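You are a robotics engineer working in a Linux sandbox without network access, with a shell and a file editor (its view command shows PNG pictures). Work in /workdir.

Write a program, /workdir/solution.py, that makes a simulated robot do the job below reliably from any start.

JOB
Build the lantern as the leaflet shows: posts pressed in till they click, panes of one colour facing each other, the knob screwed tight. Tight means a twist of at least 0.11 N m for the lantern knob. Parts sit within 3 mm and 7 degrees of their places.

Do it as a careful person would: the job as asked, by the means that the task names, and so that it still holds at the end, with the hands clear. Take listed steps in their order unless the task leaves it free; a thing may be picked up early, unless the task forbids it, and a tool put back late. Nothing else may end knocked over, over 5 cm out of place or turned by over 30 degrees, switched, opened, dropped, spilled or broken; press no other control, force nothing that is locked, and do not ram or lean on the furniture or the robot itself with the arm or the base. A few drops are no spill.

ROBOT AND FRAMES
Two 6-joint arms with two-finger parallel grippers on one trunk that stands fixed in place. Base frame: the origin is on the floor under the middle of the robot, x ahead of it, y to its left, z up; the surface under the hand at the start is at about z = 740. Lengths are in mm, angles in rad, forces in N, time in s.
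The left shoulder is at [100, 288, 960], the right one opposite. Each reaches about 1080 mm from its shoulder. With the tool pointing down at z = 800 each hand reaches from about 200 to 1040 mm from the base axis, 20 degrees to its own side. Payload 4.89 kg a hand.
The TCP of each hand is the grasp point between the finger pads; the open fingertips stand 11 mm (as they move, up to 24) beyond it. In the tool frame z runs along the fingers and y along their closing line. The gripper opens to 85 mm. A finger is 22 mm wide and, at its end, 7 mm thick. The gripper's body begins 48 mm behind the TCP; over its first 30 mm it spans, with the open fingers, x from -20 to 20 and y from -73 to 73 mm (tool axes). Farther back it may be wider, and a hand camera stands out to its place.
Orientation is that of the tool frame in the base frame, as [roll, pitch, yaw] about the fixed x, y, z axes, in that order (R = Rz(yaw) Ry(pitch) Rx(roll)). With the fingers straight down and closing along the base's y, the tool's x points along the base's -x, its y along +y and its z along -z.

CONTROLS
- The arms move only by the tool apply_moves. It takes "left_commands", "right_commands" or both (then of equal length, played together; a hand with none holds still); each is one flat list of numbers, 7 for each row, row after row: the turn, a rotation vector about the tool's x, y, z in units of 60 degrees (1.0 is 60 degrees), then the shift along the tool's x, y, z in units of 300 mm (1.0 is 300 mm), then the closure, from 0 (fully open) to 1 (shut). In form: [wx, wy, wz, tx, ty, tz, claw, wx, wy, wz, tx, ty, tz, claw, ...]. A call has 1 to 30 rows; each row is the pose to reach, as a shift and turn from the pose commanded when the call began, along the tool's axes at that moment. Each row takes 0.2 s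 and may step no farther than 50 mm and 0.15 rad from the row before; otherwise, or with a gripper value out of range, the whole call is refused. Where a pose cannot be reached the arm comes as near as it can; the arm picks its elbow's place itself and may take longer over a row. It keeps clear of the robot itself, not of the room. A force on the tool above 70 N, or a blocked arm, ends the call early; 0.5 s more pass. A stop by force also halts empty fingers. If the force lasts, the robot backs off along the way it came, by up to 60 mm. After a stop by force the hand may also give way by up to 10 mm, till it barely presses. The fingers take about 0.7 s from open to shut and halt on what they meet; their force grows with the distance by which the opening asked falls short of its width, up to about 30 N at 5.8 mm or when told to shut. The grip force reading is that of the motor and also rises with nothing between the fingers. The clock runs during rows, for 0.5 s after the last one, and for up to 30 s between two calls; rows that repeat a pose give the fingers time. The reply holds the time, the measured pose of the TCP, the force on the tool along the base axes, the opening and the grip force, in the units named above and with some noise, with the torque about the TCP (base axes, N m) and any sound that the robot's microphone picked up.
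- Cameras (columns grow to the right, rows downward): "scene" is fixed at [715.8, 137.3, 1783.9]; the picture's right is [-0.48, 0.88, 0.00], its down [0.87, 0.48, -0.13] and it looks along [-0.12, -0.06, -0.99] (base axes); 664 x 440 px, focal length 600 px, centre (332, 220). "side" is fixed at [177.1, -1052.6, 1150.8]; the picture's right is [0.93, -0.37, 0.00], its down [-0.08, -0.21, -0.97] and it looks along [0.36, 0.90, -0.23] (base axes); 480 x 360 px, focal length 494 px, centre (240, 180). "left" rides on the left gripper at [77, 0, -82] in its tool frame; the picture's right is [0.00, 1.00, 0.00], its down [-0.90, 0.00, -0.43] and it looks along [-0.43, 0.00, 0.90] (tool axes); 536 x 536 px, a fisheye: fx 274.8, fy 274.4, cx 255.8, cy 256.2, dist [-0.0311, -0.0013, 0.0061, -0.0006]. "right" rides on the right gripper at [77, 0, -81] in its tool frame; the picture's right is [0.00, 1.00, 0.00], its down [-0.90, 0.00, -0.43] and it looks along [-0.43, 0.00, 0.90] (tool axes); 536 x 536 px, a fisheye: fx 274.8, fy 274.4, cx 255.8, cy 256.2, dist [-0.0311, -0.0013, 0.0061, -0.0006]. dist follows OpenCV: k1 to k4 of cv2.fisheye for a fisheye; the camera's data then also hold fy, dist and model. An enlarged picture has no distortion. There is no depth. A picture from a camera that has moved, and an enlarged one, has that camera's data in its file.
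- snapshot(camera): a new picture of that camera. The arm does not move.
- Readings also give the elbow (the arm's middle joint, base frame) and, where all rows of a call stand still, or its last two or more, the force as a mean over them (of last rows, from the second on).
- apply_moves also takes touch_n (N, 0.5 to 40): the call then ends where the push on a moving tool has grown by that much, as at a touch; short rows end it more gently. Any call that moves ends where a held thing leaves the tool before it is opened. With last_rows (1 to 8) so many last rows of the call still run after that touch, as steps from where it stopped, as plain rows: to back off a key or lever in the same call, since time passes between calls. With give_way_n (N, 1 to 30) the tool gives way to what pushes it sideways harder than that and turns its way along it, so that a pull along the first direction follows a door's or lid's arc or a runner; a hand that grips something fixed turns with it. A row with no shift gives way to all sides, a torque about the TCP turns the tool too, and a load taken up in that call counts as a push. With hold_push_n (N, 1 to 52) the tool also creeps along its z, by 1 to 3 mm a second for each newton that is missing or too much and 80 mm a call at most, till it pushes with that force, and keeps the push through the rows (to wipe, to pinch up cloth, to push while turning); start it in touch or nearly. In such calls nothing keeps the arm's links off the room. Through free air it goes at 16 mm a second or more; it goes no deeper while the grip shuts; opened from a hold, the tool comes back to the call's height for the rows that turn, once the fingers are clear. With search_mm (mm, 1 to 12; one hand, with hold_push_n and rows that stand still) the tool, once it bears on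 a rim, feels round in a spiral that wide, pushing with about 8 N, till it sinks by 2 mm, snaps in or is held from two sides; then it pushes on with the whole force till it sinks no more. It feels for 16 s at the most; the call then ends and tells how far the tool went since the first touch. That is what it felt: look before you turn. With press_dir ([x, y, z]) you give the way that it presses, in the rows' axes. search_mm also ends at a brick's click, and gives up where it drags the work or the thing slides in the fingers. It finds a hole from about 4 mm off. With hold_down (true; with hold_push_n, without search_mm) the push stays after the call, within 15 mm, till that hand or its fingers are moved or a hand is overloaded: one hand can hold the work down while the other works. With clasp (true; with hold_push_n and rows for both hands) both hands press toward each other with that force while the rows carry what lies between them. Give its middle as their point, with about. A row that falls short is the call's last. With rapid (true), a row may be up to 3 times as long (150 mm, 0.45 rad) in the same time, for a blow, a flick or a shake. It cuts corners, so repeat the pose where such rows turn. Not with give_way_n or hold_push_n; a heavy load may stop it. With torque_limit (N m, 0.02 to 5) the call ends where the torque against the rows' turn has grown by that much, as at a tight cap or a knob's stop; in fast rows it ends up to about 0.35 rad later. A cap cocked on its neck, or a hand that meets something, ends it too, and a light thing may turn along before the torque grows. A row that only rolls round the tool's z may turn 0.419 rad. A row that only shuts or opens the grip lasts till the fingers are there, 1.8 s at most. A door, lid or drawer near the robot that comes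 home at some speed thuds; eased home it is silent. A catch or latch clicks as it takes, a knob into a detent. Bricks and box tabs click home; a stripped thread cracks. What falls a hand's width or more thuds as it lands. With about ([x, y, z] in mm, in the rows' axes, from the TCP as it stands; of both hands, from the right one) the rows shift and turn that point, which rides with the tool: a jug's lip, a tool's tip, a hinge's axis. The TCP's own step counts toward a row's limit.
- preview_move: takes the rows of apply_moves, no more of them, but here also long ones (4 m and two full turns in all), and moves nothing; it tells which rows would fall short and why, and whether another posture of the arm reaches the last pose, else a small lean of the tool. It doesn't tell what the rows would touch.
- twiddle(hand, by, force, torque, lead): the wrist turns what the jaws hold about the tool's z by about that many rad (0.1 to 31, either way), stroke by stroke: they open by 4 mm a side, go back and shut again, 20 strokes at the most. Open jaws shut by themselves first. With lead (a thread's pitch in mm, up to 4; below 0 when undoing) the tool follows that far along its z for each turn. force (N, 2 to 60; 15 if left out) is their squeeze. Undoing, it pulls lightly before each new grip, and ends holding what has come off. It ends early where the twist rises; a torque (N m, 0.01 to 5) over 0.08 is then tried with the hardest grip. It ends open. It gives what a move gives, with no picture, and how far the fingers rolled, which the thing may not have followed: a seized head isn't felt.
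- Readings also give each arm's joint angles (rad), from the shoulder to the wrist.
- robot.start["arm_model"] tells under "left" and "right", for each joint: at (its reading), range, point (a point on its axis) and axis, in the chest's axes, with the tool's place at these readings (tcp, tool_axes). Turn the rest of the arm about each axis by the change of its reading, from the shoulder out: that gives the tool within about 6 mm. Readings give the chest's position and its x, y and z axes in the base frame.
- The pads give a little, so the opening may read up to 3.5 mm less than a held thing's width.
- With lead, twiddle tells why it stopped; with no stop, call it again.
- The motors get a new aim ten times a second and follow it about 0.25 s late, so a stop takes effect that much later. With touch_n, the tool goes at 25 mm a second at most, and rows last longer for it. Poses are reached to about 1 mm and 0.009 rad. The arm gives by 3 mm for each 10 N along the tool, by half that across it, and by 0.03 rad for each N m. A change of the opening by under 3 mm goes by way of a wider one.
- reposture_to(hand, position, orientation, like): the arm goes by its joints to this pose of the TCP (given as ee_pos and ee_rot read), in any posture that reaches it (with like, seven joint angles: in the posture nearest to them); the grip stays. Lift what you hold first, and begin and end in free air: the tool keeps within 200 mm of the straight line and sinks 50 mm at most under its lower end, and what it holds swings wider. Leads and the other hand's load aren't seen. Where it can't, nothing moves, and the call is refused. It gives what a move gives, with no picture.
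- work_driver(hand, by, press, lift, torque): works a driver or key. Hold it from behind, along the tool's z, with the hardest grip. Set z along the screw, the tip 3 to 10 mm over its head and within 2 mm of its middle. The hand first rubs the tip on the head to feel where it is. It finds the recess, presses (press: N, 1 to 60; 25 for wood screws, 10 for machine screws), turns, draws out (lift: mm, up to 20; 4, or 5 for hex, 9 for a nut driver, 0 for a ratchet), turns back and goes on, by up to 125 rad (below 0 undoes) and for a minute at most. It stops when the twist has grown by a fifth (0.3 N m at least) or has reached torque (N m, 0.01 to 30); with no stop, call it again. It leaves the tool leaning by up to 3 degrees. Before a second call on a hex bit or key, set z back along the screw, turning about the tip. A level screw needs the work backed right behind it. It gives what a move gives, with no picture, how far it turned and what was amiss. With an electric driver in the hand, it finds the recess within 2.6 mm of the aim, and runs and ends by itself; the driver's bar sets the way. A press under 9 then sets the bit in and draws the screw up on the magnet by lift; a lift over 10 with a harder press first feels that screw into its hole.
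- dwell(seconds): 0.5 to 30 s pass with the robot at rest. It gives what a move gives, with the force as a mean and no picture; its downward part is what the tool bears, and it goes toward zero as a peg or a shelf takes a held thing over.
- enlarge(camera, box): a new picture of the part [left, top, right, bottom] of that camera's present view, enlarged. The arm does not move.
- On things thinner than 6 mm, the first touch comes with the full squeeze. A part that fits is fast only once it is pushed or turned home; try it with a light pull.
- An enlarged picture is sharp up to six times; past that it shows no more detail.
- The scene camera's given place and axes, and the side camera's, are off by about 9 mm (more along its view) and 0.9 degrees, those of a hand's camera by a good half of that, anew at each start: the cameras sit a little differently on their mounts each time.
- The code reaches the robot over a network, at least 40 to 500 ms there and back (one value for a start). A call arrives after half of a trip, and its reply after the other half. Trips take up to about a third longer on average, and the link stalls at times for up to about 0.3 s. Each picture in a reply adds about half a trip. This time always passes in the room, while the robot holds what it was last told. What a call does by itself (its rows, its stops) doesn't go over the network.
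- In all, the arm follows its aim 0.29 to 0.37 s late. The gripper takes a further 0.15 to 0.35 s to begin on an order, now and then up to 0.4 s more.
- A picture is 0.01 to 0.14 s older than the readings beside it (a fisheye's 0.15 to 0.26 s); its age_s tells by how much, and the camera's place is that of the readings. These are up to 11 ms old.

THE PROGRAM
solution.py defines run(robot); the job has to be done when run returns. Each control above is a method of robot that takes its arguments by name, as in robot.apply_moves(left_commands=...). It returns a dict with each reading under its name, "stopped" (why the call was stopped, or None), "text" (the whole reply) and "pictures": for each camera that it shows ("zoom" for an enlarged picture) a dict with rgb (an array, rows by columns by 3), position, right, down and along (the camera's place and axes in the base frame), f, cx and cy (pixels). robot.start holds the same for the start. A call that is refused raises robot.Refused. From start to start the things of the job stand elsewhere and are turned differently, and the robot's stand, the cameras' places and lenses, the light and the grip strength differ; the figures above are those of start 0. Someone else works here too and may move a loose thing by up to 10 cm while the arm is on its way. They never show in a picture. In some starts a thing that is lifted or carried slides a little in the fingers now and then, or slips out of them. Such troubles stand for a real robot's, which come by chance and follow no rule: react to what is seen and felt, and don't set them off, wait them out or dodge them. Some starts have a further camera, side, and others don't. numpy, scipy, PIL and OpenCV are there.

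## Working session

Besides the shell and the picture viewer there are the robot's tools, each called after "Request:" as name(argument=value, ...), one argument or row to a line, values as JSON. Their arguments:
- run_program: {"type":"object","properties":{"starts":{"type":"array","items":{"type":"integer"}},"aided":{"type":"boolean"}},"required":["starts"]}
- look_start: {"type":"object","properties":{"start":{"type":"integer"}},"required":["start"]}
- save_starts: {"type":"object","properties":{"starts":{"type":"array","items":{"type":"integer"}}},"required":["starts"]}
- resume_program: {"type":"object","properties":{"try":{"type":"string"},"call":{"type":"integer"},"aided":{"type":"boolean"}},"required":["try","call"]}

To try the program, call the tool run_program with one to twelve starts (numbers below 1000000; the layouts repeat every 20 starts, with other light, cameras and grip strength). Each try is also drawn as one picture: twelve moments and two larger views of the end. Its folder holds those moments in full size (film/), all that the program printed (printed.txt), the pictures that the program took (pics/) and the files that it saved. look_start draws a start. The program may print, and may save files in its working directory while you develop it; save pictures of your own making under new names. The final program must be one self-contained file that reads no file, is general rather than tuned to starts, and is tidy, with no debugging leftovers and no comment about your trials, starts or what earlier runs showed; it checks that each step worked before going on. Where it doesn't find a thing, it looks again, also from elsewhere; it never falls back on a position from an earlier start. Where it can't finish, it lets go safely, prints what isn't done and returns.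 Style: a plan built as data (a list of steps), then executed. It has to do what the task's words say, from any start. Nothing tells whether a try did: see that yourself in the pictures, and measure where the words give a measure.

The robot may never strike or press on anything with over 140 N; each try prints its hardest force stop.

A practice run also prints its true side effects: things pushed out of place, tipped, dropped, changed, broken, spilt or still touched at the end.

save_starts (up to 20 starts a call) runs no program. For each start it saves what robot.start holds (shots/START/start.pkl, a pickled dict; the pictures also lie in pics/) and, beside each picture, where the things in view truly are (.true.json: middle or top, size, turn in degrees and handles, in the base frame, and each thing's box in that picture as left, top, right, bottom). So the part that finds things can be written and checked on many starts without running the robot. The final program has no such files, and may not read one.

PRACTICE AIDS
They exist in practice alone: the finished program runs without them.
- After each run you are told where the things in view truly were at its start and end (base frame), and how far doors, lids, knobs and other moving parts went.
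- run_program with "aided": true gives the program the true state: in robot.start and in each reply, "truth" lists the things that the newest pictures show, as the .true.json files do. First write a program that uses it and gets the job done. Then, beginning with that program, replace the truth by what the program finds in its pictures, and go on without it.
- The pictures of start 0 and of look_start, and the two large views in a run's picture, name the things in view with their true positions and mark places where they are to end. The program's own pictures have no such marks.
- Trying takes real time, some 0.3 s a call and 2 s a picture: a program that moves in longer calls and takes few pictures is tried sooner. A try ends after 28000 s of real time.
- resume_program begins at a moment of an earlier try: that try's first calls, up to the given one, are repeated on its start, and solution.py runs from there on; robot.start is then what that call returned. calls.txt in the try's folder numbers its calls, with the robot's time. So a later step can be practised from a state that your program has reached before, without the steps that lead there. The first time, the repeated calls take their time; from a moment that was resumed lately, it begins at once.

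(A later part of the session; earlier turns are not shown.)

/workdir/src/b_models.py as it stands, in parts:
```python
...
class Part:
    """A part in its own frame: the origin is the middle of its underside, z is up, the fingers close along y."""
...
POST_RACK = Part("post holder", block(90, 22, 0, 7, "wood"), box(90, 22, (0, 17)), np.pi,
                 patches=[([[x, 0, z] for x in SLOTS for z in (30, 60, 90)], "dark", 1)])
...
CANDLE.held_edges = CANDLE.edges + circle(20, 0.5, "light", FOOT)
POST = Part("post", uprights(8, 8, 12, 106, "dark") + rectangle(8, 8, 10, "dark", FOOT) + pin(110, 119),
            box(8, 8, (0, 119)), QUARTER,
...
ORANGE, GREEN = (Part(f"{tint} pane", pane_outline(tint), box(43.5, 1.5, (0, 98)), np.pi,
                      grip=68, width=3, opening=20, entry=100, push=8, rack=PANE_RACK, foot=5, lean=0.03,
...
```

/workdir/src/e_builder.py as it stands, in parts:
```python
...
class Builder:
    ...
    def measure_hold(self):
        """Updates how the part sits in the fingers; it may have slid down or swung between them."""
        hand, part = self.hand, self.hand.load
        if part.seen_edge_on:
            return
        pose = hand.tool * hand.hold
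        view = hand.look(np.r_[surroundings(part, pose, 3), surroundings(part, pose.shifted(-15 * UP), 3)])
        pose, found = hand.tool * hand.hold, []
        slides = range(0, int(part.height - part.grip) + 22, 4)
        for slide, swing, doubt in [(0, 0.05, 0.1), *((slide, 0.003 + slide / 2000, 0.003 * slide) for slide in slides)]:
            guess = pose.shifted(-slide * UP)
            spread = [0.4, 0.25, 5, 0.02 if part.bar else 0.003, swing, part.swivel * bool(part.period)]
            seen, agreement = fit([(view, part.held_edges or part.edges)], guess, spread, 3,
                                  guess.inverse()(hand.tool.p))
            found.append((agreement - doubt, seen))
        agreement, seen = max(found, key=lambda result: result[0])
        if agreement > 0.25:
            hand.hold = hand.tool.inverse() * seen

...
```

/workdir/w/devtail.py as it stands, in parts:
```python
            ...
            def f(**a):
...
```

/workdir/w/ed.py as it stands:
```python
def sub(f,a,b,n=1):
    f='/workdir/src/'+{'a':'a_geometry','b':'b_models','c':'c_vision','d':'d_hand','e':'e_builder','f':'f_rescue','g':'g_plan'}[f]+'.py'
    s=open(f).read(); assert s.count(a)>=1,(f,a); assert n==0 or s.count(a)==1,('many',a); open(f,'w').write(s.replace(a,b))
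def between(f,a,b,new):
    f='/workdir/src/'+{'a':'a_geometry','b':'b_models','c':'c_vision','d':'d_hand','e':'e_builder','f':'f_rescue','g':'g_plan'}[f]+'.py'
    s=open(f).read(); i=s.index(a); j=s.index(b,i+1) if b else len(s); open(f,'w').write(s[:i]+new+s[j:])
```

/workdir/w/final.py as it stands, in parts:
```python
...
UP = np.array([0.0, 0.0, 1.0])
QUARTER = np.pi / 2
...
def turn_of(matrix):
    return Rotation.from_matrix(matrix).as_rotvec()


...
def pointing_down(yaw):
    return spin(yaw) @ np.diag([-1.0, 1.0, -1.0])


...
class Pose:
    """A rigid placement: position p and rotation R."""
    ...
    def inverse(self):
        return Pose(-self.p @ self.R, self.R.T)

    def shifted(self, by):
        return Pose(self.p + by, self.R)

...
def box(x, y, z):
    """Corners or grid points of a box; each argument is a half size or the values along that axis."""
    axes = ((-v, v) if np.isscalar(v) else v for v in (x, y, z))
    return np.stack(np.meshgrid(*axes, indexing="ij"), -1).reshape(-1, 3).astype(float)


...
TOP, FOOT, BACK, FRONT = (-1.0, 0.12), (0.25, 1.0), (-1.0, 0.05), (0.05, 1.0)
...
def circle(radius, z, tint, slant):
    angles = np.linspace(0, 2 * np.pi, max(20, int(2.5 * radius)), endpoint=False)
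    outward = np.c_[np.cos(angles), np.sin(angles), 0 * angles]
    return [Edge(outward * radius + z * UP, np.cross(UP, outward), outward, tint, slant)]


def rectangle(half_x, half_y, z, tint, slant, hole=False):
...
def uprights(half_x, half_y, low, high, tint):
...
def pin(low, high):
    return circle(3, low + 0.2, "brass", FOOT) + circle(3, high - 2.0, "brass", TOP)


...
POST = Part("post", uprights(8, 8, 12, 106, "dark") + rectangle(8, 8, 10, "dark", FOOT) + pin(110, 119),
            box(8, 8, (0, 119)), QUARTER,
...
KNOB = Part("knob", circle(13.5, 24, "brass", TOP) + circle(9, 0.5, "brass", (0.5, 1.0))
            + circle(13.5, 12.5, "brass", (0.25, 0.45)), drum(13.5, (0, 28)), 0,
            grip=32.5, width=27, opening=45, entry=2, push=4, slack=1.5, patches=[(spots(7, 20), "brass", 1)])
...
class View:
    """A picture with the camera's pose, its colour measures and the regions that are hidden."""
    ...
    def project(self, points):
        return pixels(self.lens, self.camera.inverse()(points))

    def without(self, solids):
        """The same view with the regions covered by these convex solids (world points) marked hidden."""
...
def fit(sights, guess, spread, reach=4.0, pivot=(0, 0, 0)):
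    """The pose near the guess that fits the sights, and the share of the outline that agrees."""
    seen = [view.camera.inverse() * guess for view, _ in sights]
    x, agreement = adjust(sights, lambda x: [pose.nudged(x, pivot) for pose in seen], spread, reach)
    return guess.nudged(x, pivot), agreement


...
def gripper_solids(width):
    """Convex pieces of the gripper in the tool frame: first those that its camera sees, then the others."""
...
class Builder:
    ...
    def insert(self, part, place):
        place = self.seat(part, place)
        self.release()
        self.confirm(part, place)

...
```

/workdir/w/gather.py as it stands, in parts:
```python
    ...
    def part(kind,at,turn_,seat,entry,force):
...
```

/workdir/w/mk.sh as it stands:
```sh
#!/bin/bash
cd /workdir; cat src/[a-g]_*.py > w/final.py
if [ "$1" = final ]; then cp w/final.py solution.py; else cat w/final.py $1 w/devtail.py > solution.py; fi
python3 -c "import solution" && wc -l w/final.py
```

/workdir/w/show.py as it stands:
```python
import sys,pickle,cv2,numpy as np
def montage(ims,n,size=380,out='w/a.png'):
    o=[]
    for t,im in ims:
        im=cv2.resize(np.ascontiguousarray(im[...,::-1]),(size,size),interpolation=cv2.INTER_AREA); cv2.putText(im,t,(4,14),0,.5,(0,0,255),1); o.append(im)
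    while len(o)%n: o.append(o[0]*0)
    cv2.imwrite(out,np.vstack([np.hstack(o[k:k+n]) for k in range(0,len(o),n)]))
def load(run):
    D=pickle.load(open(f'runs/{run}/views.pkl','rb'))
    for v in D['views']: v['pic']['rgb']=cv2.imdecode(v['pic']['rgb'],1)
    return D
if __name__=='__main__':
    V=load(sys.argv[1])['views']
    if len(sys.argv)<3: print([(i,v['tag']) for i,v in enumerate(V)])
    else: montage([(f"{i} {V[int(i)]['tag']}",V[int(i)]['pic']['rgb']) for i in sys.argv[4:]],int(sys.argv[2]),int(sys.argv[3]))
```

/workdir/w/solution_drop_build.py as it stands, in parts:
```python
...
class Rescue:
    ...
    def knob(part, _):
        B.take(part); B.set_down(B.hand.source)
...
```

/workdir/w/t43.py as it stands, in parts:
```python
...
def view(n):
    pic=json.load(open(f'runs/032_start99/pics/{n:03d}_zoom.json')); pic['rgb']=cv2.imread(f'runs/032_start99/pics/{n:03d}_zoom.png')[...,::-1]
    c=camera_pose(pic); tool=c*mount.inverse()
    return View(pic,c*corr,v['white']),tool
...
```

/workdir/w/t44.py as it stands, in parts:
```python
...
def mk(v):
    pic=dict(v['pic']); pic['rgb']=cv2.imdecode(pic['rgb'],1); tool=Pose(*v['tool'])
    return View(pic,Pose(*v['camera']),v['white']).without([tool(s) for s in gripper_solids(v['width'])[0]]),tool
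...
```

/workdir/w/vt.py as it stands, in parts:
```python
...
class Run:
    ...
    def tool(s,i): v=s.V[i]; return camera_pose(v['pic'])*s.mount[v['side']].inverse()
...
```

```bash
cd /workdir; cat > w/t48.py <<'E'
import sys,pickle,cv2,numpy as np
sys.path.insert(0,'w')
from final import *
from show import load,montage
V=load(sys.argv[1])['views']; ims=[]
for i in map(int,sys.argv[2:]):
    v=V[i]; tool=Pose(*v['tool']); view=View(v['pic'],Pose(*v['camera']),v['white']).without([tool(s) for s in gripper_solids(v['width'])[0]])
    pose=tool*Pose(*v['hold']); c=[t for t in v['truth'] if t['name'].endswith('post')]; t=min(c,key=lambda t:np.linalg.norm(t['centre']-pose(POST.middle)))
    print(i,'tool tilt %.1f'%np.degrees(np.pi-tool.tilt),'true tilt',t['tilt'],'centre in tool',tool.inverse()(t['centre']).round(1))
    im=v['pic']['rgb'].copy()
    for sx,sw,reach in ((.4,.003,3),(.4,.05,3),(.4,.05,6),(3,.05,6)):
        s,q=fit([(view,POST.edges)],pose,[sx,.25,5,.003,sw,.004],reach,pose.inverse()(tool.p)); h=tool.inverse()*s
        print('   ',sx,sw,reach,'q%.2f'%q,h.p.round(1),np.degrees(turn_of(h.R@pointing_down(0))).round(1),'mid',h(POST.middle).round(1))
    for e in POST.edges:
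        for u in view.project(pose(e.points)): cv2.circle(im,(int(u[0]),int(u[1])),1,(255,0,0),-1)
    ims.append((str(i),im))
montage(ims,3,480)
E
python3 w/t48.py 034_start62 34 37 40 43 52 55
```

```text
34 tool tilt 0.1 true tilt 0 centre in tool [-0.5  0.4 16.3]
    0.4 0.003 3 q0.86 [-0.9  0.1 76. ] [ 0.  -0.1  0. ] mid [-0.9  0.2 16.5]
    0.4 0.05 3 q0.87 [-1.2  0.1 75.8] [ 0.  -0.4  0. ] mid [-0.8  0.2 16.3]
    0.4 0.05 6 q0.86 [ 0.4  0.2 76.4] [0.  0.8 0. ] mid [-0.5  0.2 16.9]
    3 0.05 6 q0.88 [-0.   0.2 77.7] [0.  1.8 0. ] mid [-1.9  0.2 18.2]
37 tool tilt 0.2 true tilt 1 centre in tool [-0.7  0.1 16.5]
    0.4 0.003 3 q0.88 [-0.6  0.3 75.2] [0.1 0.  0. ] mid [-0.6  0.3 15.7]
    0.4 0.05 3 q0.91 [ 1.9  0.3 76. ] [0.1 2.1 0. ] mid [-0.2  0.4 16.5]
    0.4 0.05 6 q0.91 [ 1.9  0.3 76. ] [0.1 2.1 0. ] mid [-0.2  0.4 16.5]
    3 0.05 6 q0.96 [ 1.4  0.3 77.6] [0.1 3.2 0. ] mid [-1.9  0.3 18.2]
40 tool tilt 0.1 true tilt 3 centre in tool [-0.8  0.1 16.4]
    0.4 0.003 3 q0.84 [-0.4  0.3 74.2] [0.1 0.1 0. ] mid [-0.5  0.4 14.7]
    0.4 0.05 3 q0.86 [ 1.2  0.3 74.8] [0.1 1.4 0. ] mid [-0.2  0.4 15.4]
    0.4 0.05 6 q0.80 [ 3.9  0.4 75.5] [0.  3.4 0. ] mid [ 0.3  0.5 16.1]
    3 0.05 6 q0.89 [ 3.4  0.3 77.3] [0.1 4.9 0. ] mid [-1.7  0.4 18. ]
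43 tool tilt 2.1 true tilt 4 centre in tool [-1.   0.3 14.8]
    0.4 0.003 3 q0.69 [ 2.5  0.3 76.1] [0.1 2.1 0. ] mid [ 0.4  0.4 16.7]
    0.4 0.05 3 q0.70 [ 2.7  0.3 76.1] [0.1 2.3 0. ] mid [ 0.3  0.4 16.7]
    0.4 0.05 6 q0.73 [ 3.3  0.3 80.3] [0.1 2.7 0. ] mid [ 0.5  0.4 20.9]
    3 0.05 6 q0.73 [ 3.2  0.3 80.4] [0.1 2.7 0. ] mid [ 0.4  0.4 21. ]
52 tool tilt 0.3 true tilt 1 centre in tool [ 1.2  0.5 16. ]
    0.4 0.003 3 q0.90 [ 1.2  0.3 75.4] [0. 0. 0.] mid [ 1.2  0.3 15.9]
    0.4 0.05 3 q0.91 [ 1.3  0.3 75.6] [0.  0.3 0. ] mid [ 1.1  0.3 16.1]
    0.4 0.05 6 q0.75 [ 5.7  0.6 76.7] [-0.1  3.5  0. ] mid [ 2.   0.5 17.3]
    3 0.05 6 q0.85 [ 5.1  0.4 78.7] [0. 5. 0.] mid [-0.1  0.4 19.4]
55 tool tilt 0.1 true tilt 3 centre in tool [ 0.9  0.3 16.5]
    0.4 0.003 3 q0.84 [ 1.3  0.3 74.1] [0.1 0.1 0. ] mid [ 1.3  0.4 14.6]
    0.4 0.05 3 q0.88 [ 3.2  0.3 74.7] [0.1 1.6 0. ] mid [ 1.6  0.4 15.3]
    0.4 0.05 6 q0.88 [ 5.2  0.3 75.3] [0.  3.1 0. ] mid [ 2.   0.4 15.8]
    3 0.05 6 q0.96 [ 4.7  0.3 77.1] [0.1 4.6 0. ] mid [ 0.   0.4 17.7]
```

View /workdir/w/a.png

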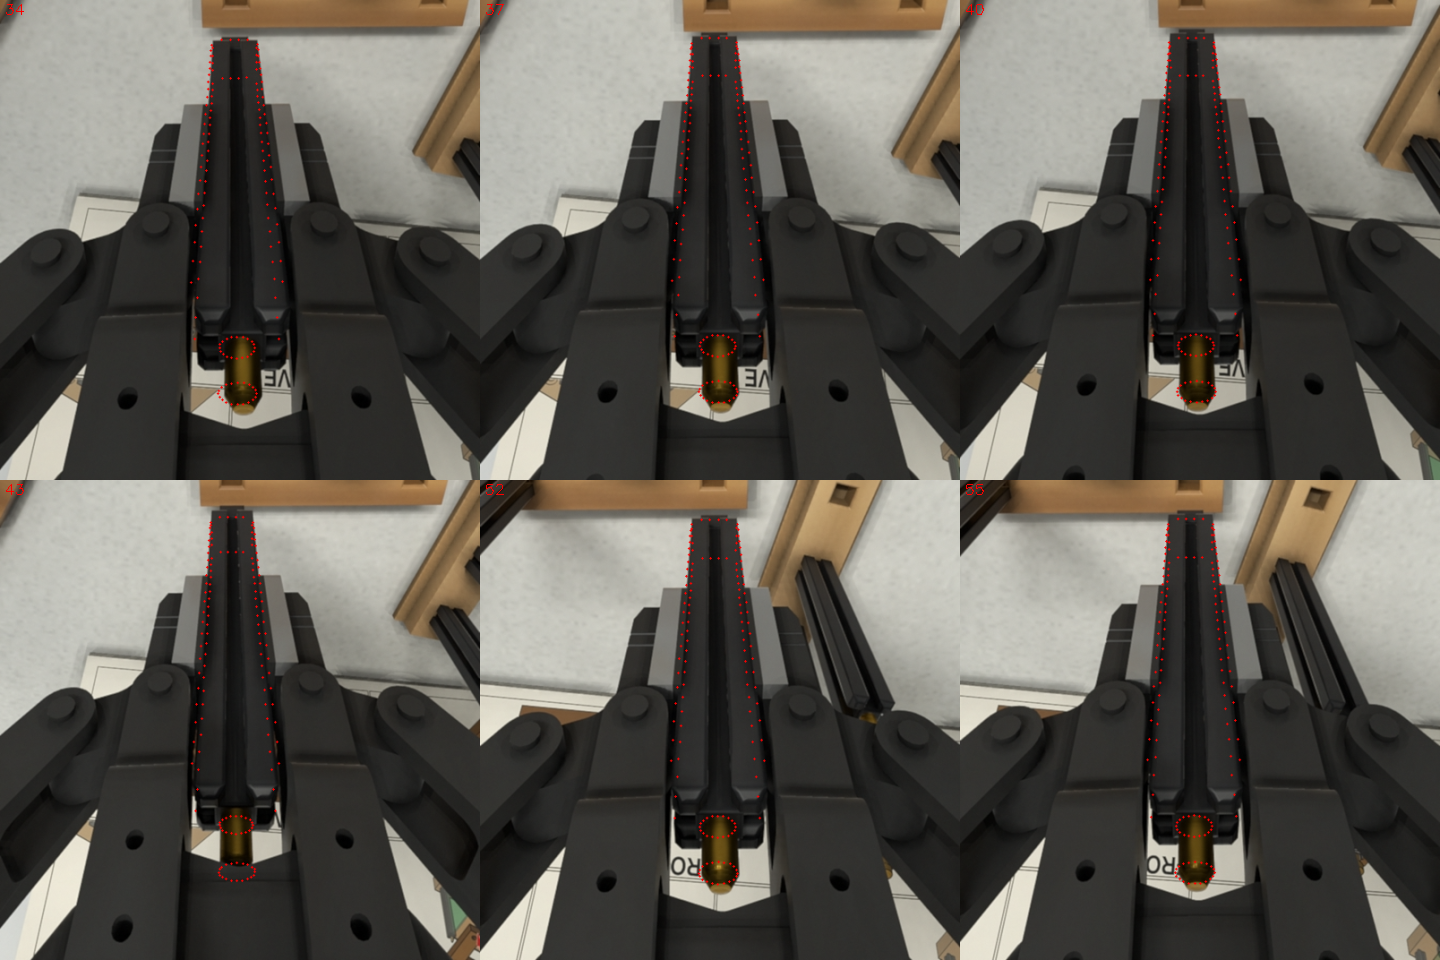

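```bash
cd /workdir; cat > w/t49.py <<'E'
import sys,glob,pickle,cv2,numpy as np
sys.path.insert(0,'w')
from final import *
from multiprocessing import Pool
from t44 import mk
U=uprights(8,8,12,106,"dark"); 
M={'old':(POST.edges,3),'ten':(U+rectangle(5.2,5.2,1.5,'dark',FOOT)+pin(110,119),3),'ten2':(U+2*rectangle(5.2,5.2,1.5,'dark',FOOT)+pin(110,119),3),'ten2r':(U+2*rectangle(5.2,5.2,1.5,'dark',FOOT)+pin(110,119),5)}
def one(f):
    V=pickle.load(open(f,'rb'))['views']; R=[]
    for i,v in enumerate(V):
        if not(v['tag']=='measure_hold' and v['load']=='post' and v['truth']): continue
        first=V[i-1]['tag']=='take'
        if not first and '034' not in f: continue
        if not first:
            j=max(k for k in range(i) if V[k]['tag']=='take'); hold=Pose(*V[j+1]['hold'])
        else: hold=Pose(*v['hold'])
        view,tool=mk(v); pose=tool*hold
        c=[t for t in v['truth'] if t['name'].endswith('post')]; t=min(c,key=lambda t:np.linalg.norm(t['centre']-pose(POST.middle)))
        true=np.array([*t['centre'][:2],t['foot_top_z'][0]]); out={}
        for k,(edges,reach) in M.items():
            found=[]
            for slide,swing,pen in [(0,.05,.1)]+[(s,.003+s/2000,.003*s) for s in range(0,65 if first else 9,4)]:
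                g=pose.shifted(-slide*UP); s,q=fit([(view,edges)],g,[.4,.25,5,.003,swing,.004],reach if swing==.05 else 3,g.inverse()(tool.p)); found.append((q-pen,s,swing))
            q,s,sw=max(found,key=lambda x:x[0]); l=found[0]
            pitch=lambda s:np.degrees(turn_of((tool.inverse()*s).R@pointing_down(0))[1])
            out[k]=(tool.R.T@(true-s.p),q,np.degrees(s.tilt),sw,pitch(l[1]),np.degrees(l[1].tilt),l[0]+.1-max(x[0] for x in found[1:]))
        R.append((f.split('/')[1],i,first,t['tilt'],out))
    return R
if __name__=='__main__':
    F=[f for f in sorted(glob.glob('runs/0*/views.pkl')) if int(f.split('/')[1][:3]) in (16,19,24,26,28,29,33,34)]
    R=sum(Pool(2).map(one,F,1),[]); pickle.dump(R,open('w/t49.pkl','wb'))
    for k in M:
        A=[r[4][k] for r in R if r[2]]; E=np.array([a[0] for a in A]); L=np.array([a[4] for a in A])
        print(k,len(E),E.mean(0).round(2),E.std(0).round(2),np.abs(E).max(0).round(1),'loose won',sum(a[3]==.05 for a in A),'loose pitch %.2f %.2f'%(L.mean(),L.std()),'gain',np.percentile([a[6] for a in A],[50,90,99]).round(2))
        B=np.array([[r[3],r[4][k][2],r[4][k][5],r[4][k][6]] for r in R if not r[2]])
        for t in sorted(set(B[:,0])): b=B[B[:,0]==t]; print('     true',t,len(b),'chosen',b[:,1].mean().round(1),b[:,1].std().round(1),'loose',b[:,2].mean().round(1),b[:,2].std().round(1),'gain',b[:,3].mean().round(2))
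E
time python3 w/t49.py
```

```text
old 196 [ 0.15  0.07 -0.45] [0.8  0.5  1.06] [3.3 1.3 6.3] loose won 14 loose pitch 0.57 0.74 gain [0.03 0.09 0.2 ]
     true 0.0 12 chosen 0.5 0.5 loose 0.6 0.5 gain -0.0
     true 1.0 13 chosen 0.4 0.3 loose 0.7 0.6 gain 0.04
     true 2.0 8 chosen 1.1 0.9 loose 1.8 0.7 gain 0.08
     true 3.0 8 chosen 0.9 0.8 loose 2.0 0.7 gain 0.12
     true 4.0 3 chosen 1.7 0.2 loose 1.2 0.5 gain 0.1
     true 6.0 1 chosen 2.6 0.0 loose 2.6 0.0 gain 0.11
ten 196 [ 0.37  0.07 -0.15] [0.65 0.51 0.76] [3.5 1.3 4.9] loose won 0 loose pitch -0.00 0.59 gain [-0.    0.01  0.06]
     true 0.0 12 chosen 0.5 0.5 loose 0.6 0.3 gain -0.0
     true 1.0 13 chosen 0.6 0.4 loose 0.8 0.5 gain -0.03
     true 2.0 8 chosen 0.9 0.7 loose 1.8 0.4 gain 0.06
     true 3.0 8 chosen 0.9 0.7 loose 1.6 0.6 gain 0.09
     true 4.0 3 chosen 1.5 0.3 loose 1.2 0.3 gain 0.12
     true 6.0 1 chosen 0.1 0.0 loose 1.6 0.0 gain 0.1
ten2 196 [ 0.3   0.07 -0.19] [0.73 0.51 0.85] [3.6 1.3 5.4] loose won 6 loose pitch 0.00 0.59 gain [-0.    0.01  0.15]
     true 0.0 12 chosen 0.6 0.5 loose 0.6 0.3 gain 0.01
     true 1.0 13 chosen 0.5 0.3 loose 0.8 0.5 gain -0.04
     true 2.0 8 chosen 1.3 0.8 loose 1.8 0.4 gain 0.05
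     true 3.0 8 chosen 1.0 0.7 loose 1.6 0.6 gain 0.07
     true 4.0 3 chosen 1.2 0.5 loose 1.2 0.3 gain 0.05
     true 6.0 1 chosen 0.1 0.0 loose 1.5 0.0 gain 0.09
ten2r 196 [ 0.3   0.07 -0.19] [0.73 0.51 0.85] [3.6 1.3 5.4] loose won 6 loose pitch 0.11 0.71 gain [-0.    0.01  0.15]
     true 0.0 12 chosen 0.6 0.5 loose 0.8 0.6 gain -0.02
     true 1.0 13 chosen 0.5 0.3 loose 0.9 0.5 gain -0.06
     true 2.0 8 chosen 1.5 0.8 loose 2.2 0.7 gain 0.08
     true 3.0 8 chosen 1.3 0.8 loose 2.2 0.5 gain 0.11
     true 4.0 3 chosen 1.3 0.7 loose 1.3 0.7 gain 0.18
     true 6.0 1 chosen 2.4 0.0 loose 2.4 0.0 gain 0.22
real	1m32.510s
user	2m54.884s
sys	0m3.573s
```

```bash
cd /workdir; python3 - <<'E'
import sys
sys.path.insert(0,'w')
from ed import *
sub('b','''POST = Part("post", uprights(8, 8, 12, 106, "dark") + rectangle(8, 8, 10, "dark", FOOT) + pin(110, 119),
            box(8, 8, (0, 119)), QUARTER,
            grip=76, width=16, opening=34, entry=10, push=15, rack=POST_RACK, foot=7, proof=0.55, clicks=True)
''','''SHAFT = uprights(8, 8, 12, 106, "dark") + pin(110, 119)
POST = Part("post", SHAFT + rectangle(8, 8, 10, "dark", FOOT), box(8, 8, (0, 119)), QUARTER,
            grip=76, width=16, opening=34, entry=10, push=15, rack=POST_RACK, foot=7, proof=0.55, clicks=True,
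            held_edges=SHAFT + rectangle(5.2, 5.2, 1.5, "dark", FOOT))
''')
sub('e','''        slides = range(0, int(part.height - part.grip) + 22, 4)
        for slide, swing, doubt in [(0, 0.05, 0.1), *((slide, 0.003 + slide / 2000, 0.003 * slide) for slide in slides)]:
''','''        slid = [(mm, 0.003 + mm / 2000, 0.003 * mm) for mm in range(0, int(part.height - part.grip) + 22, 4)]
        for slide, swing, doubt in [*slid, (0, 0.05, 0.06)]:
''')
E
w/mk.sh; sed -i 's/\[(0,.05,.1)\]/[(0,.05,.06)]/' w/t44.py; time python3 w/t44.py | grep -v pane | cut -c1-210
```

```text
1561 w/final.py
dish cur 33 [ 0.67  0.17 -0.56] [0.69 0.57 0.36] [1.9 1.2 1.3] qmin 0.87
dish v1 33 [ 0.67  0.17 -0.55] [0.67 0.57 0.35] [1.9 1.2 1.2] qmin 0.87
candle cur 33 [ 0.65 -0.03 -0.29] [0.84 0.37 0.43] [2.5 0.8 1.1] qmin 0.58
candle v1 33 [ 0.62 -0.03 -0.33] [0.84 0.37 0.43] [2.4 0.8 1. ] qmin 0.58
post cur 204 [ 0.22  0.11 -0.2 ] [0.89 0.5  0.66] [3.5 1.3 4.9] qmin 0.71
post v1 204 [ 0.37  0.11 -0.14] [0.65 0.5  0.59] [3.5 1.3 4.1] qmin 0.71
frame cur 19 [-0.49  0.08 -0.43] [0.87 0.59 0.6 ] [1.9 1.2 1.9] qmin 0.55
frame v1 19 [-0.51  0.07 -0.42] [0.9  0.59 0.6 ] [2.  1.2 1.9] qmin 0.55
hood cur 19 [ 0.36  0.18 -0.1 ] [0.65 0.48 0.37] [1.4 1.1 0.8] qmin 0.63
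hood v1 19 [ 0.42  0.18 -0.13] [0.68 0.48 0.35] [1.6 1.1 0.8] qmin 0.64
knob cur 23 [ 1.   -0.11 -0.64] [0.96 0.42 0.6 ] [2.8 0.9 1.5] qmin 0.35
knob v1 23 [ 0.92 -0.11 -0.52] [0.97 0.42 0.7 ] [2.7 0.9 1.6] qmin 0.35
('016_start40', 35, 'post') cur: err [ 3.5 -0.1 -2. ] move [-3.3  0.6 27.2] q0.81 sw0.012 v1: err [ 3.5 -0.1 -2. ] move [-3.3  0.6 27.1] q0.81 sw0.017
('019_start59', 91, 'knob') cur: err [ 1.6 -0.1 -1.4] move [0.1 0.  1.8] q0.46 sw0.012 v1: err [-0.1  0.1  1.3] move [ 1.8 -0.1 -1. ] q0.78 sw0.050
('020_start61', 91, 'knob') cur: err None move [ 0.  -0.2  0.1] q0.71 sw0.012 v1: err None move [ 1.5 -0.2 -0.8] q0.72 sw0.050
('020_start63', 31, 'post') cur: err None move [0.1 0.7 2.1] q0.99 sw0.012 v1: err None move [0.2 0.7 1.8] q0.93 sw0.050
('020_start63', 92, 'knob') cur: err None move [ 0.   0.3 -0.1] q0.69 sw0.012 v1: err None move [ 2.3  0.2 -1.7] q0.70 sw0.050
('020_start67', 30, 'post') cur: err None move [ 1.9 -0.1 33.9] q0.71 sw0.012 v1: err None move [ 2.5 -0.1 34.1] q0.71 sw0.021
('020_start69', 95, 'knob') cur: err None move [-0.   0.2 -0.4] q0.69 sw0.012 v1: err None move [ 1.3  0.1 -1.3] q0.73 sw0.050
('024_start2', 23, 'post') cur: err [-0.2 -0.2 -0.1] move [0.8 0.1 0.5] q0.90 sw0.012 v1: err [-0.2 -0.2 -0.2] move [0.8 0.1 0.6] q0.84 sw0.050
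('025_start7', 17, 'post') cur: err [-0.8 -0.3 -0.2] move [0.8 0.1 0.3] q0.90 sw0.012 v1: err [-0.8 -0.3 -0.2] move [0.8 0.1 0.4] q0.85 sw0.050
('026_start0', 23, 'post') cur: err [-0.1  0.9 -0.3] move [ 0.7 -0.7  0.4] q0.95 sw0.012 v1: err [-0.1  0.9 -0.3] move [ 0.7 -0.7  0.5] q0.89 sw0.050
('026_start4', 23, 'post') cur: err [-0.4  0.8  1.1] move [ 0.1 -0.6 15.8] q0.83 sw0.012 v1: err [-0.4  0.8  1.1] move [ 0.1 -0.6 15.7] q0.83 sw0.009
('028_start4', 30, 'post') cur: err [ 0.9  0.3 -0.2] move [-0.  -0.1 15.3] q0.84 sw0.012 v1: err [ 0.9  0.3 -0.2] move [-0.  -0.1 15.3] q0.84 sw0.009
('031_start90', 91, 'knob') cur: err None move [ 0.1 -0.   1.6] q0.44 sw0.012 v1: err None move [ 1.9  0.  -1. ] q0.62 sw0.050
('031_start92', 94, 'knob') cur: err None move [-0.2  0.1  0.5] q0.52 sw0.012 v1: err None move [ 1.  -0.  -1.2] q0.55 sw0.050
('031_start95', 36, 'post') cur: err None move [ 0.5 -0.5  0.2] q0.86 sw0.012 v1: err None move [ 0.5 -0.5  0.3] q0.81 sw0.050
real	1m29.733s
user	2m50.083s
sys	0m4.495s
```

```bash
cd /workdir; cat > w/t50.py <<'E'
import sys,pickle,cv2,numpy as np
sys.path.insert(0,'w')
from final import *
from show import load,montage
ims=[]
for run,i in (('019_start59',91),('031_start90',91),('020_start63',92),('031_start92',94)):
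  V=load(run)['views']
  for j in (i-1,i):
    v=V[j]; tool=Pose(*v['tool']); view=View(v['pic'],Pose(*v['camera']),v['white']).without([tool(s) for s in gripper_solids(v['width'])[0]])
    pose=tool*Pose(*V[i]['hold']) if j==i else Pose(*v['fits'][-1][1]); im=v['pic']['rgb'].copy()
    if v['truth']:
        t=[t for t in v['truth'] if t['name'].endswith('knob')][0]; print('true tilt',t['tilt'],'centre in tool',tool.inverse()(t['centre']).round(1))
    print(run,j,v['tag'],'tool tilt %.1f'%np.degrees(np.pi-tool.tilt),'prior mid',(tool.inverse()*pose)(KNOB.middle).round(1),'q',[round(f[2],2) for f in v['fits']])
    for sx,sz,sw in ((.4,5,.003),(.4,5,.05),(3,5,.003),(3,0,0)):
        s,q=fit([(view,KNOB.edges)],pose,[sx,.25,sz,.003,sw,0],3,pose.inverse()(tool.p)); h=tool.inverse()*s
        print('   ',sx,sz,sw,'q%.2f'%q,h.p.round(1),np.degrees(turn_of(h.R@pointing_down(0))).round(1),'mid',h(KNOB.middle).round(1))
    for e in KNOB.edges:
        ray=view.camera.p-pose(e.points); sl=(ray*(e.outward@pose.R.T)).sum(1)/np.linalg.norm(ray,axis=1)
        for u in view.project(pose(e.points))[(sl>e.slant[0])&(sl<e.slant[1])]: cv2.circle(im,(int(u[0]),int(u[1])),2,(255,0,0),-1)
    ims.append((f'{run} {j}',im))
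montage(ims,4,380)
E
python3 w/t50.py
```

```text
true tilt 0 centre in tool [ 1.1 -1.1 18.7]
019_start59 90 take tool tilt 0.1 prior mid [-0.6 -1.  18.7] q [0.85]
    0.4 5 0.003 q0.85 [-0.6 -1.  32.7] [ 0.   0.1 -0.2] mid [-0.6 -1.  18.7]
    0.4 5 0.05 q0.85 [ 0.1 -1.  32.2] [ 0.   1.3 -0.2] mid [-0.2 -1.  18.2]
    3 5 0.003 q0.88 [-1.3 -1.  33.3] [ 0.   0.1 -0.2] mid [-1.3 -1.  19.3]
    3 0 0 q0.85 [-0.6 -1.  32.7] [ 0.   0.1 -0.2] mid [-0.6 -1.  18.7]
true tilt 1 centre in tool [ 0.7 -0.1 18.4]
019_start59 91 measure_hold tool tilt 0.2 prior mid [-1.1  0.  19.1] q [0.46, 0.44, 0.17, 0.05, 0.17]
    0.4 5 0.003 q0.44 [-1.   0.1 34.9] [-0.  0.  0.] mid [-1.   0.1 20.9]
    0.4 5 0.05 q0.84 [ 0.8 -0.1 32.1] [ 0.  3. -0.] mid [ 0.  -0.1 18.1]
    3 5 0.003 q0.46 [-3.4  0.1 37.2] [-0.  0. -0.] mid [-3.4  0.1 23.2]
    3 0 0 q0.38 [-0.1  0.1 33.1] [-0.  0. -0.] mid [-0.1  0.1 19.1]
031_start90 90 take tool tilt 0.2 prior mid [-1.1  1.1 18. ] q [0.85]
    0.4 5 0.003 q0.85 [-1.2  1.1 32. ] [-0.  -0.2  0.1] mid [-1.1  1.  18. ]
    0.4 5 0.05 q0.78 [ 0.   1.  31.3] [-0.   1.8  0.1] mid [-0.4  1.  17.4]
    3 5 0.003 q0.86 [-1.5  1.1 32.2] [-0.  -0.2  0.1] mid [-1.4  1.1 18.2]
    3 0 0 q0.85 [-1.2  1.1 32. ] [-0.  -0.2  0.1] mid [-1.1  1.  18. ]
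031_start90 91 measure_hold tool tilt 0.3 prior mid [-1.2 -0.  18. ] q [0.44, 0.44, 0.22, 0.09, 0.14]
    0.4 5 0.003 q0.44 [-1.1 -0.  33.6] [ 0.  0. -0.] mid [-1.1 -0.  19.6]
    0.4 5 0.05 q0.68 [ 0.7  0.  31. ] [-0.   3.1 -0. ] mid [-0.1  0.  17. ]
    3 5 0.003 q0.44 [-1.  -0.  33.4] [ 0. -0.  0.] mid [-1.  -0.  19.4]
    3 0 0 q0.40 [-0.  0. 32.] [-0. -0. -0.] mid [-0.  0. 18.]
020_start63 91 take tool tilt 0.1 prior mid [-1.1  0.4 18.6] q [0.92]
    0.4 5 0.003 q0.92 [-1.2  0.4 32.7] [ 0.1 -0.1 -0.2] mid [-1.2  0.4 18.7]
    0.4 5 0.05 q0.90 [-0.9  0.4 32.5] [ 0.1  0.3 -0.2] mid [-1.   0.4 18.5]
    3 5 0.003 q0.93 [-1.6  0.4 33.1] [ 0.1 -0.1 -0.2] mid [-1.6  0.4 19.1]
    3 0 0 q0.92 [-1.1  0.4 32.6] [ 0.1 -0.1 -0.2] mid [-1.1  0.4 18.6]
020_start63 92 measure_hold tool tilt 0.1 prior mid [-1.1  0.  18.7] q [0.69, 0.5, 0.26, 0.19, 0.18]
    0.4 5 0.003 q0.69 [-1.1  0.3 32.7] [-0.  0. -0.] mid [-1.1  0.3 18.7]
    0.4 5 0.05 q0.76 [ 1.2  0.2 31. ] [-0.   3.9 -0. ] mid [ 0.3  0.2 17. ]
    3 5 0.003 q0.74 [-1.6  0.4 33.2] [-0.1  0.   0. ] mid [-1.6  0.4 19.2]
    3 0 0 q0.69 [-1.2  0.3 32.7] [-0. -0.  0.] mid [-1.2  0.3 18.7]
031_start92 93 take tool tilt 0.1 prior mid [ 0.6 -0.  17.9] q [0.59]
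    0.4 5 0.003 q0.60 [ 0.7 -0.1 31.6] [ 0.1  0.  -0.1] mid [ 0.7 -0.  17.6]
    0.4 5 0.05 q0.71 [ 1.5 -0.1 30.6] [ 0.1  1.7 -0.1] mid [ 1.1 -0.  16.6]
    3 5 0.003 q0.62 [ 1.3 -0.  30.8] [ 0.1  0.  -0.1] mid [ 1.3 -0.  16.8]
    3 0 0 q0.59 [ 0.7 -0.1 31.9] [ 0.1 -0.  -0.1] mid [ 0.7 -0.  17.9]
031_start92 94 measure_hold tool tilt 0.2 prior mid [ 0.6  0.  17.9] q [0.52, 0.53, 0.12, 0.08, 0.15]
    0.4 5 0.003 q0.53 [ 0.5  0.1 32.3] [-0. -0.  0.] mid [ 0.5  0.1 18.3]
    0.4 5 0.05 q0.61 [ 1.5 -0.  30.7] [ 0.   1.6 -0. ] mid [ 1.2 -0.  16.7]
    3 5 0.003 q0.52 [ 0.1  0.  32.8] [-0.  0. -0.] mid [ 0.1  0.  18.8]
    3 0 0 q0.50 [ 0.7  0.  31.9] [-0. -0. -0.] mid [ 0.7  0.  17.9]
```

View /workdir/w/a.png

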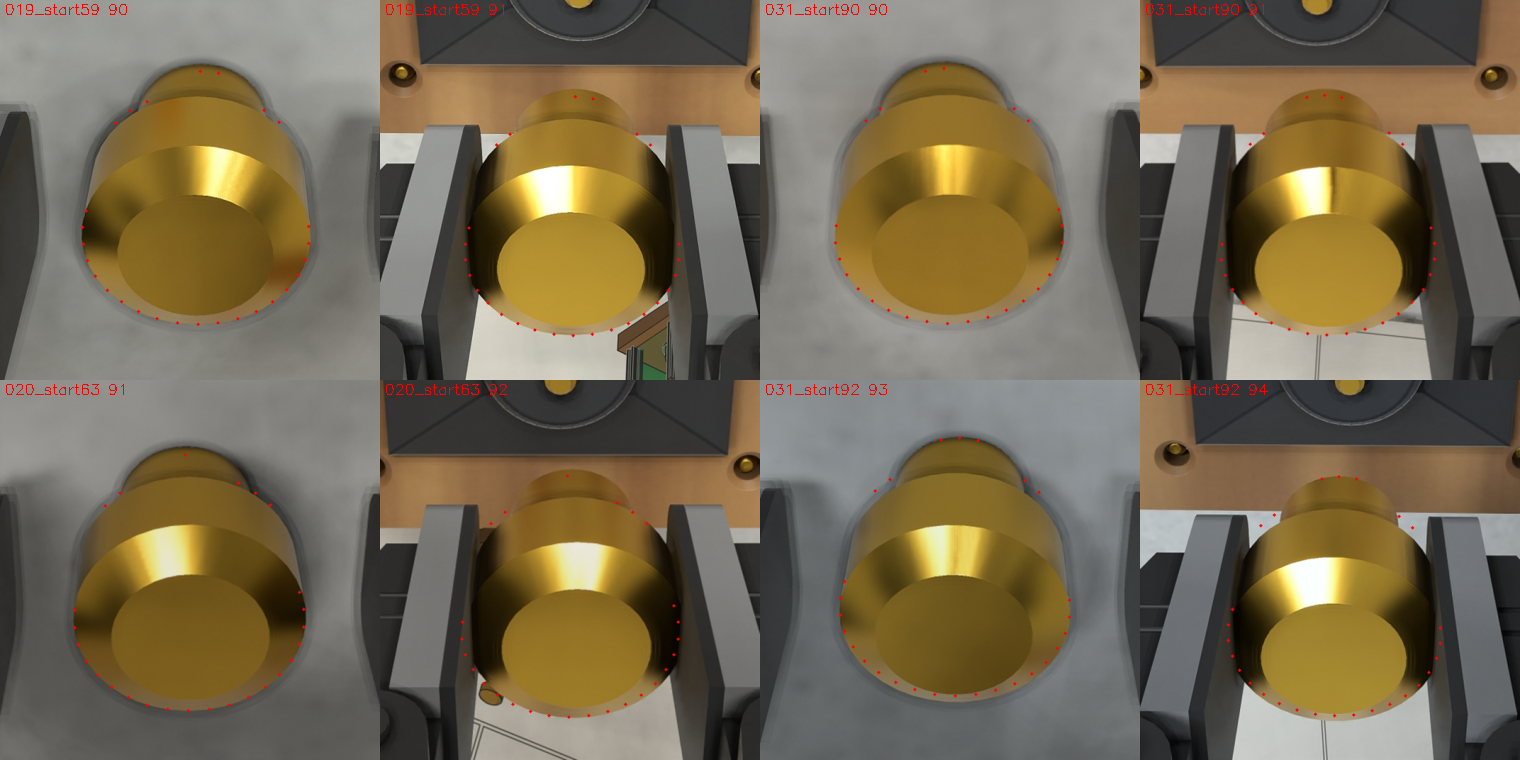

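```bash
cd /workdir; cat > w/t51.py <<'E'
import sys,glob,pickle,cv2,numpy as np,os
sys.path.insert(0,'w')
from final import *
from t44 import mk
if not os.path.exists('w/knob.pkl'):
    rows=[]
    for f in sorted(glob.glob('runs/0*/views.pkl')):
        if int(f.split('/')[1][:3]) not in (16,19,20,21,31): continue
        V=pickle.load(open(f,'rb'))['views']
        for i,v in enumerate(V):
            if v['tag']=='measure_hold' and v['load']=='knob' and V[i-1]['tag']=='take' and V[i-2]['tag']=='hover_over': rows.append((f,V[i-2],V[i-1],v))
    pickle.dump(rows,open('w/knob.pkl','wb'))
rows=pickle.load(open('w/knob.pkl','rb')); print(len(rows))
D=[(mk(a),mk(b),mk(c),Pose(*b['fits'][-1][1]),[t for t in b['truth'] if t['name'].endswith('knob')],[t for t in c['truth'] if t['name'].endswith('knob')]) for f,a,b,c in rows]
D=[d for d in D if d[1][1].tilt>3.1]
for zt,zf,zm in ((24,.5,12.5),(24,0,12.5),(24.5,0,12.5),(25,0,12.5),(25,0,13),(25.5,0,13),(25,0,12)):
    E=circle(13.5,zt,"brass",TOP)+circle(9,zf,"brass",(0.5,1.0))+circle(13.5,zm,"brass",(0.25,0.45)); R=[]
    for (va,ta),(vb,tb),(vc,tc),g,t1,t2 in D:
        pa,qa=fit([(va,E)],g,[4,4,0,0,0,0],6); pb,qb=fit([(vb,E)],pa,[1,1,0,0,0,0],2.5)
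        h=tb.inverse()*pb; h.p[1]=0; h.R=pointing_down(0); p=tc*h
        pc,qc=fit([(vc,E)],p,[.4,.25,5,.003,.003,0],3,p.inverse()(tc.p))
        e=lambda t,p,tool:(tool.R.T@(t[0]['centre']-p(KNOB.middle)))[0] if t else np.nan
        R.append([qa,qb,qc,(tb.R.T@(pb.p-pa.p))[0],(pc.p-p.p)[2],e(t1,pa,tb),e(t1,pb,tb),e(t2,pc,tc)])
    R=np.array(R); print(zt,zf,zm,np.nanmean(R,0).round(2),np.nanstd(R,0).round(2),R[:,:3].min(0).round(2))
E
python3 w/t51.py
```

```text
48
24 0.5 12.5 [ 0.94  0.86  0.68 -0.54 -0.69  0.29  0.79  1.  ] [0.02 0.1  0.16 0.4  0.85 0.54 0.68 0.9 ] [0.86 0.55 0.36]
24 0 12.5 [ 0.94  0.89  0.7  -0.64 -0.68  0.29  0.86  1.1 ] [0.02 0.05 0.16 0.28 0.8  0.54 0.6  0.79] [0.86 0.63 0.36]
24.5 0 12.5 [ 0.88  0.84  0.63 -0.35 -0.46  0.04  0.33  0.48] [0.03 0.03 0.12 0.26 0.78 0.54 0.58 0.74] [0.79 0.72 0.37]
25 0 12.5 [ 0.84  0.82  0.6  -0.1  -0.55 -0.2  -0.16  0.01] [0.04 0.03 0.12 0.26 0.79 0.55 0.57 0.73] [0.75 0.73 0.35]
25 0 13 [ 0.86  0.83  0.61 -0.1  -0.53 -0.19 -0.15  0.02] [0.03 0.02 0.12 0.26 0.78 0.55 0.57 0.74] [0.77 0.73 0.36]
25.5 0 13 [ 0.82  0.78  0.56  0.19 -0.57 -0.43 -0.7  -0.56] [0.04 0.05 0.12 0.27 0.8  0.56 0.59 0.75] [0.73 0.6  0.36]
25 0 12 [ 0.83  0.83  0.6  -0.11 -0.62 -0.2  -0.16 -0.  ] [0.04 0.02 0.13 0.26 0.81 0.55 0.57 0.74] [0.74 0.73 0.35]
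```

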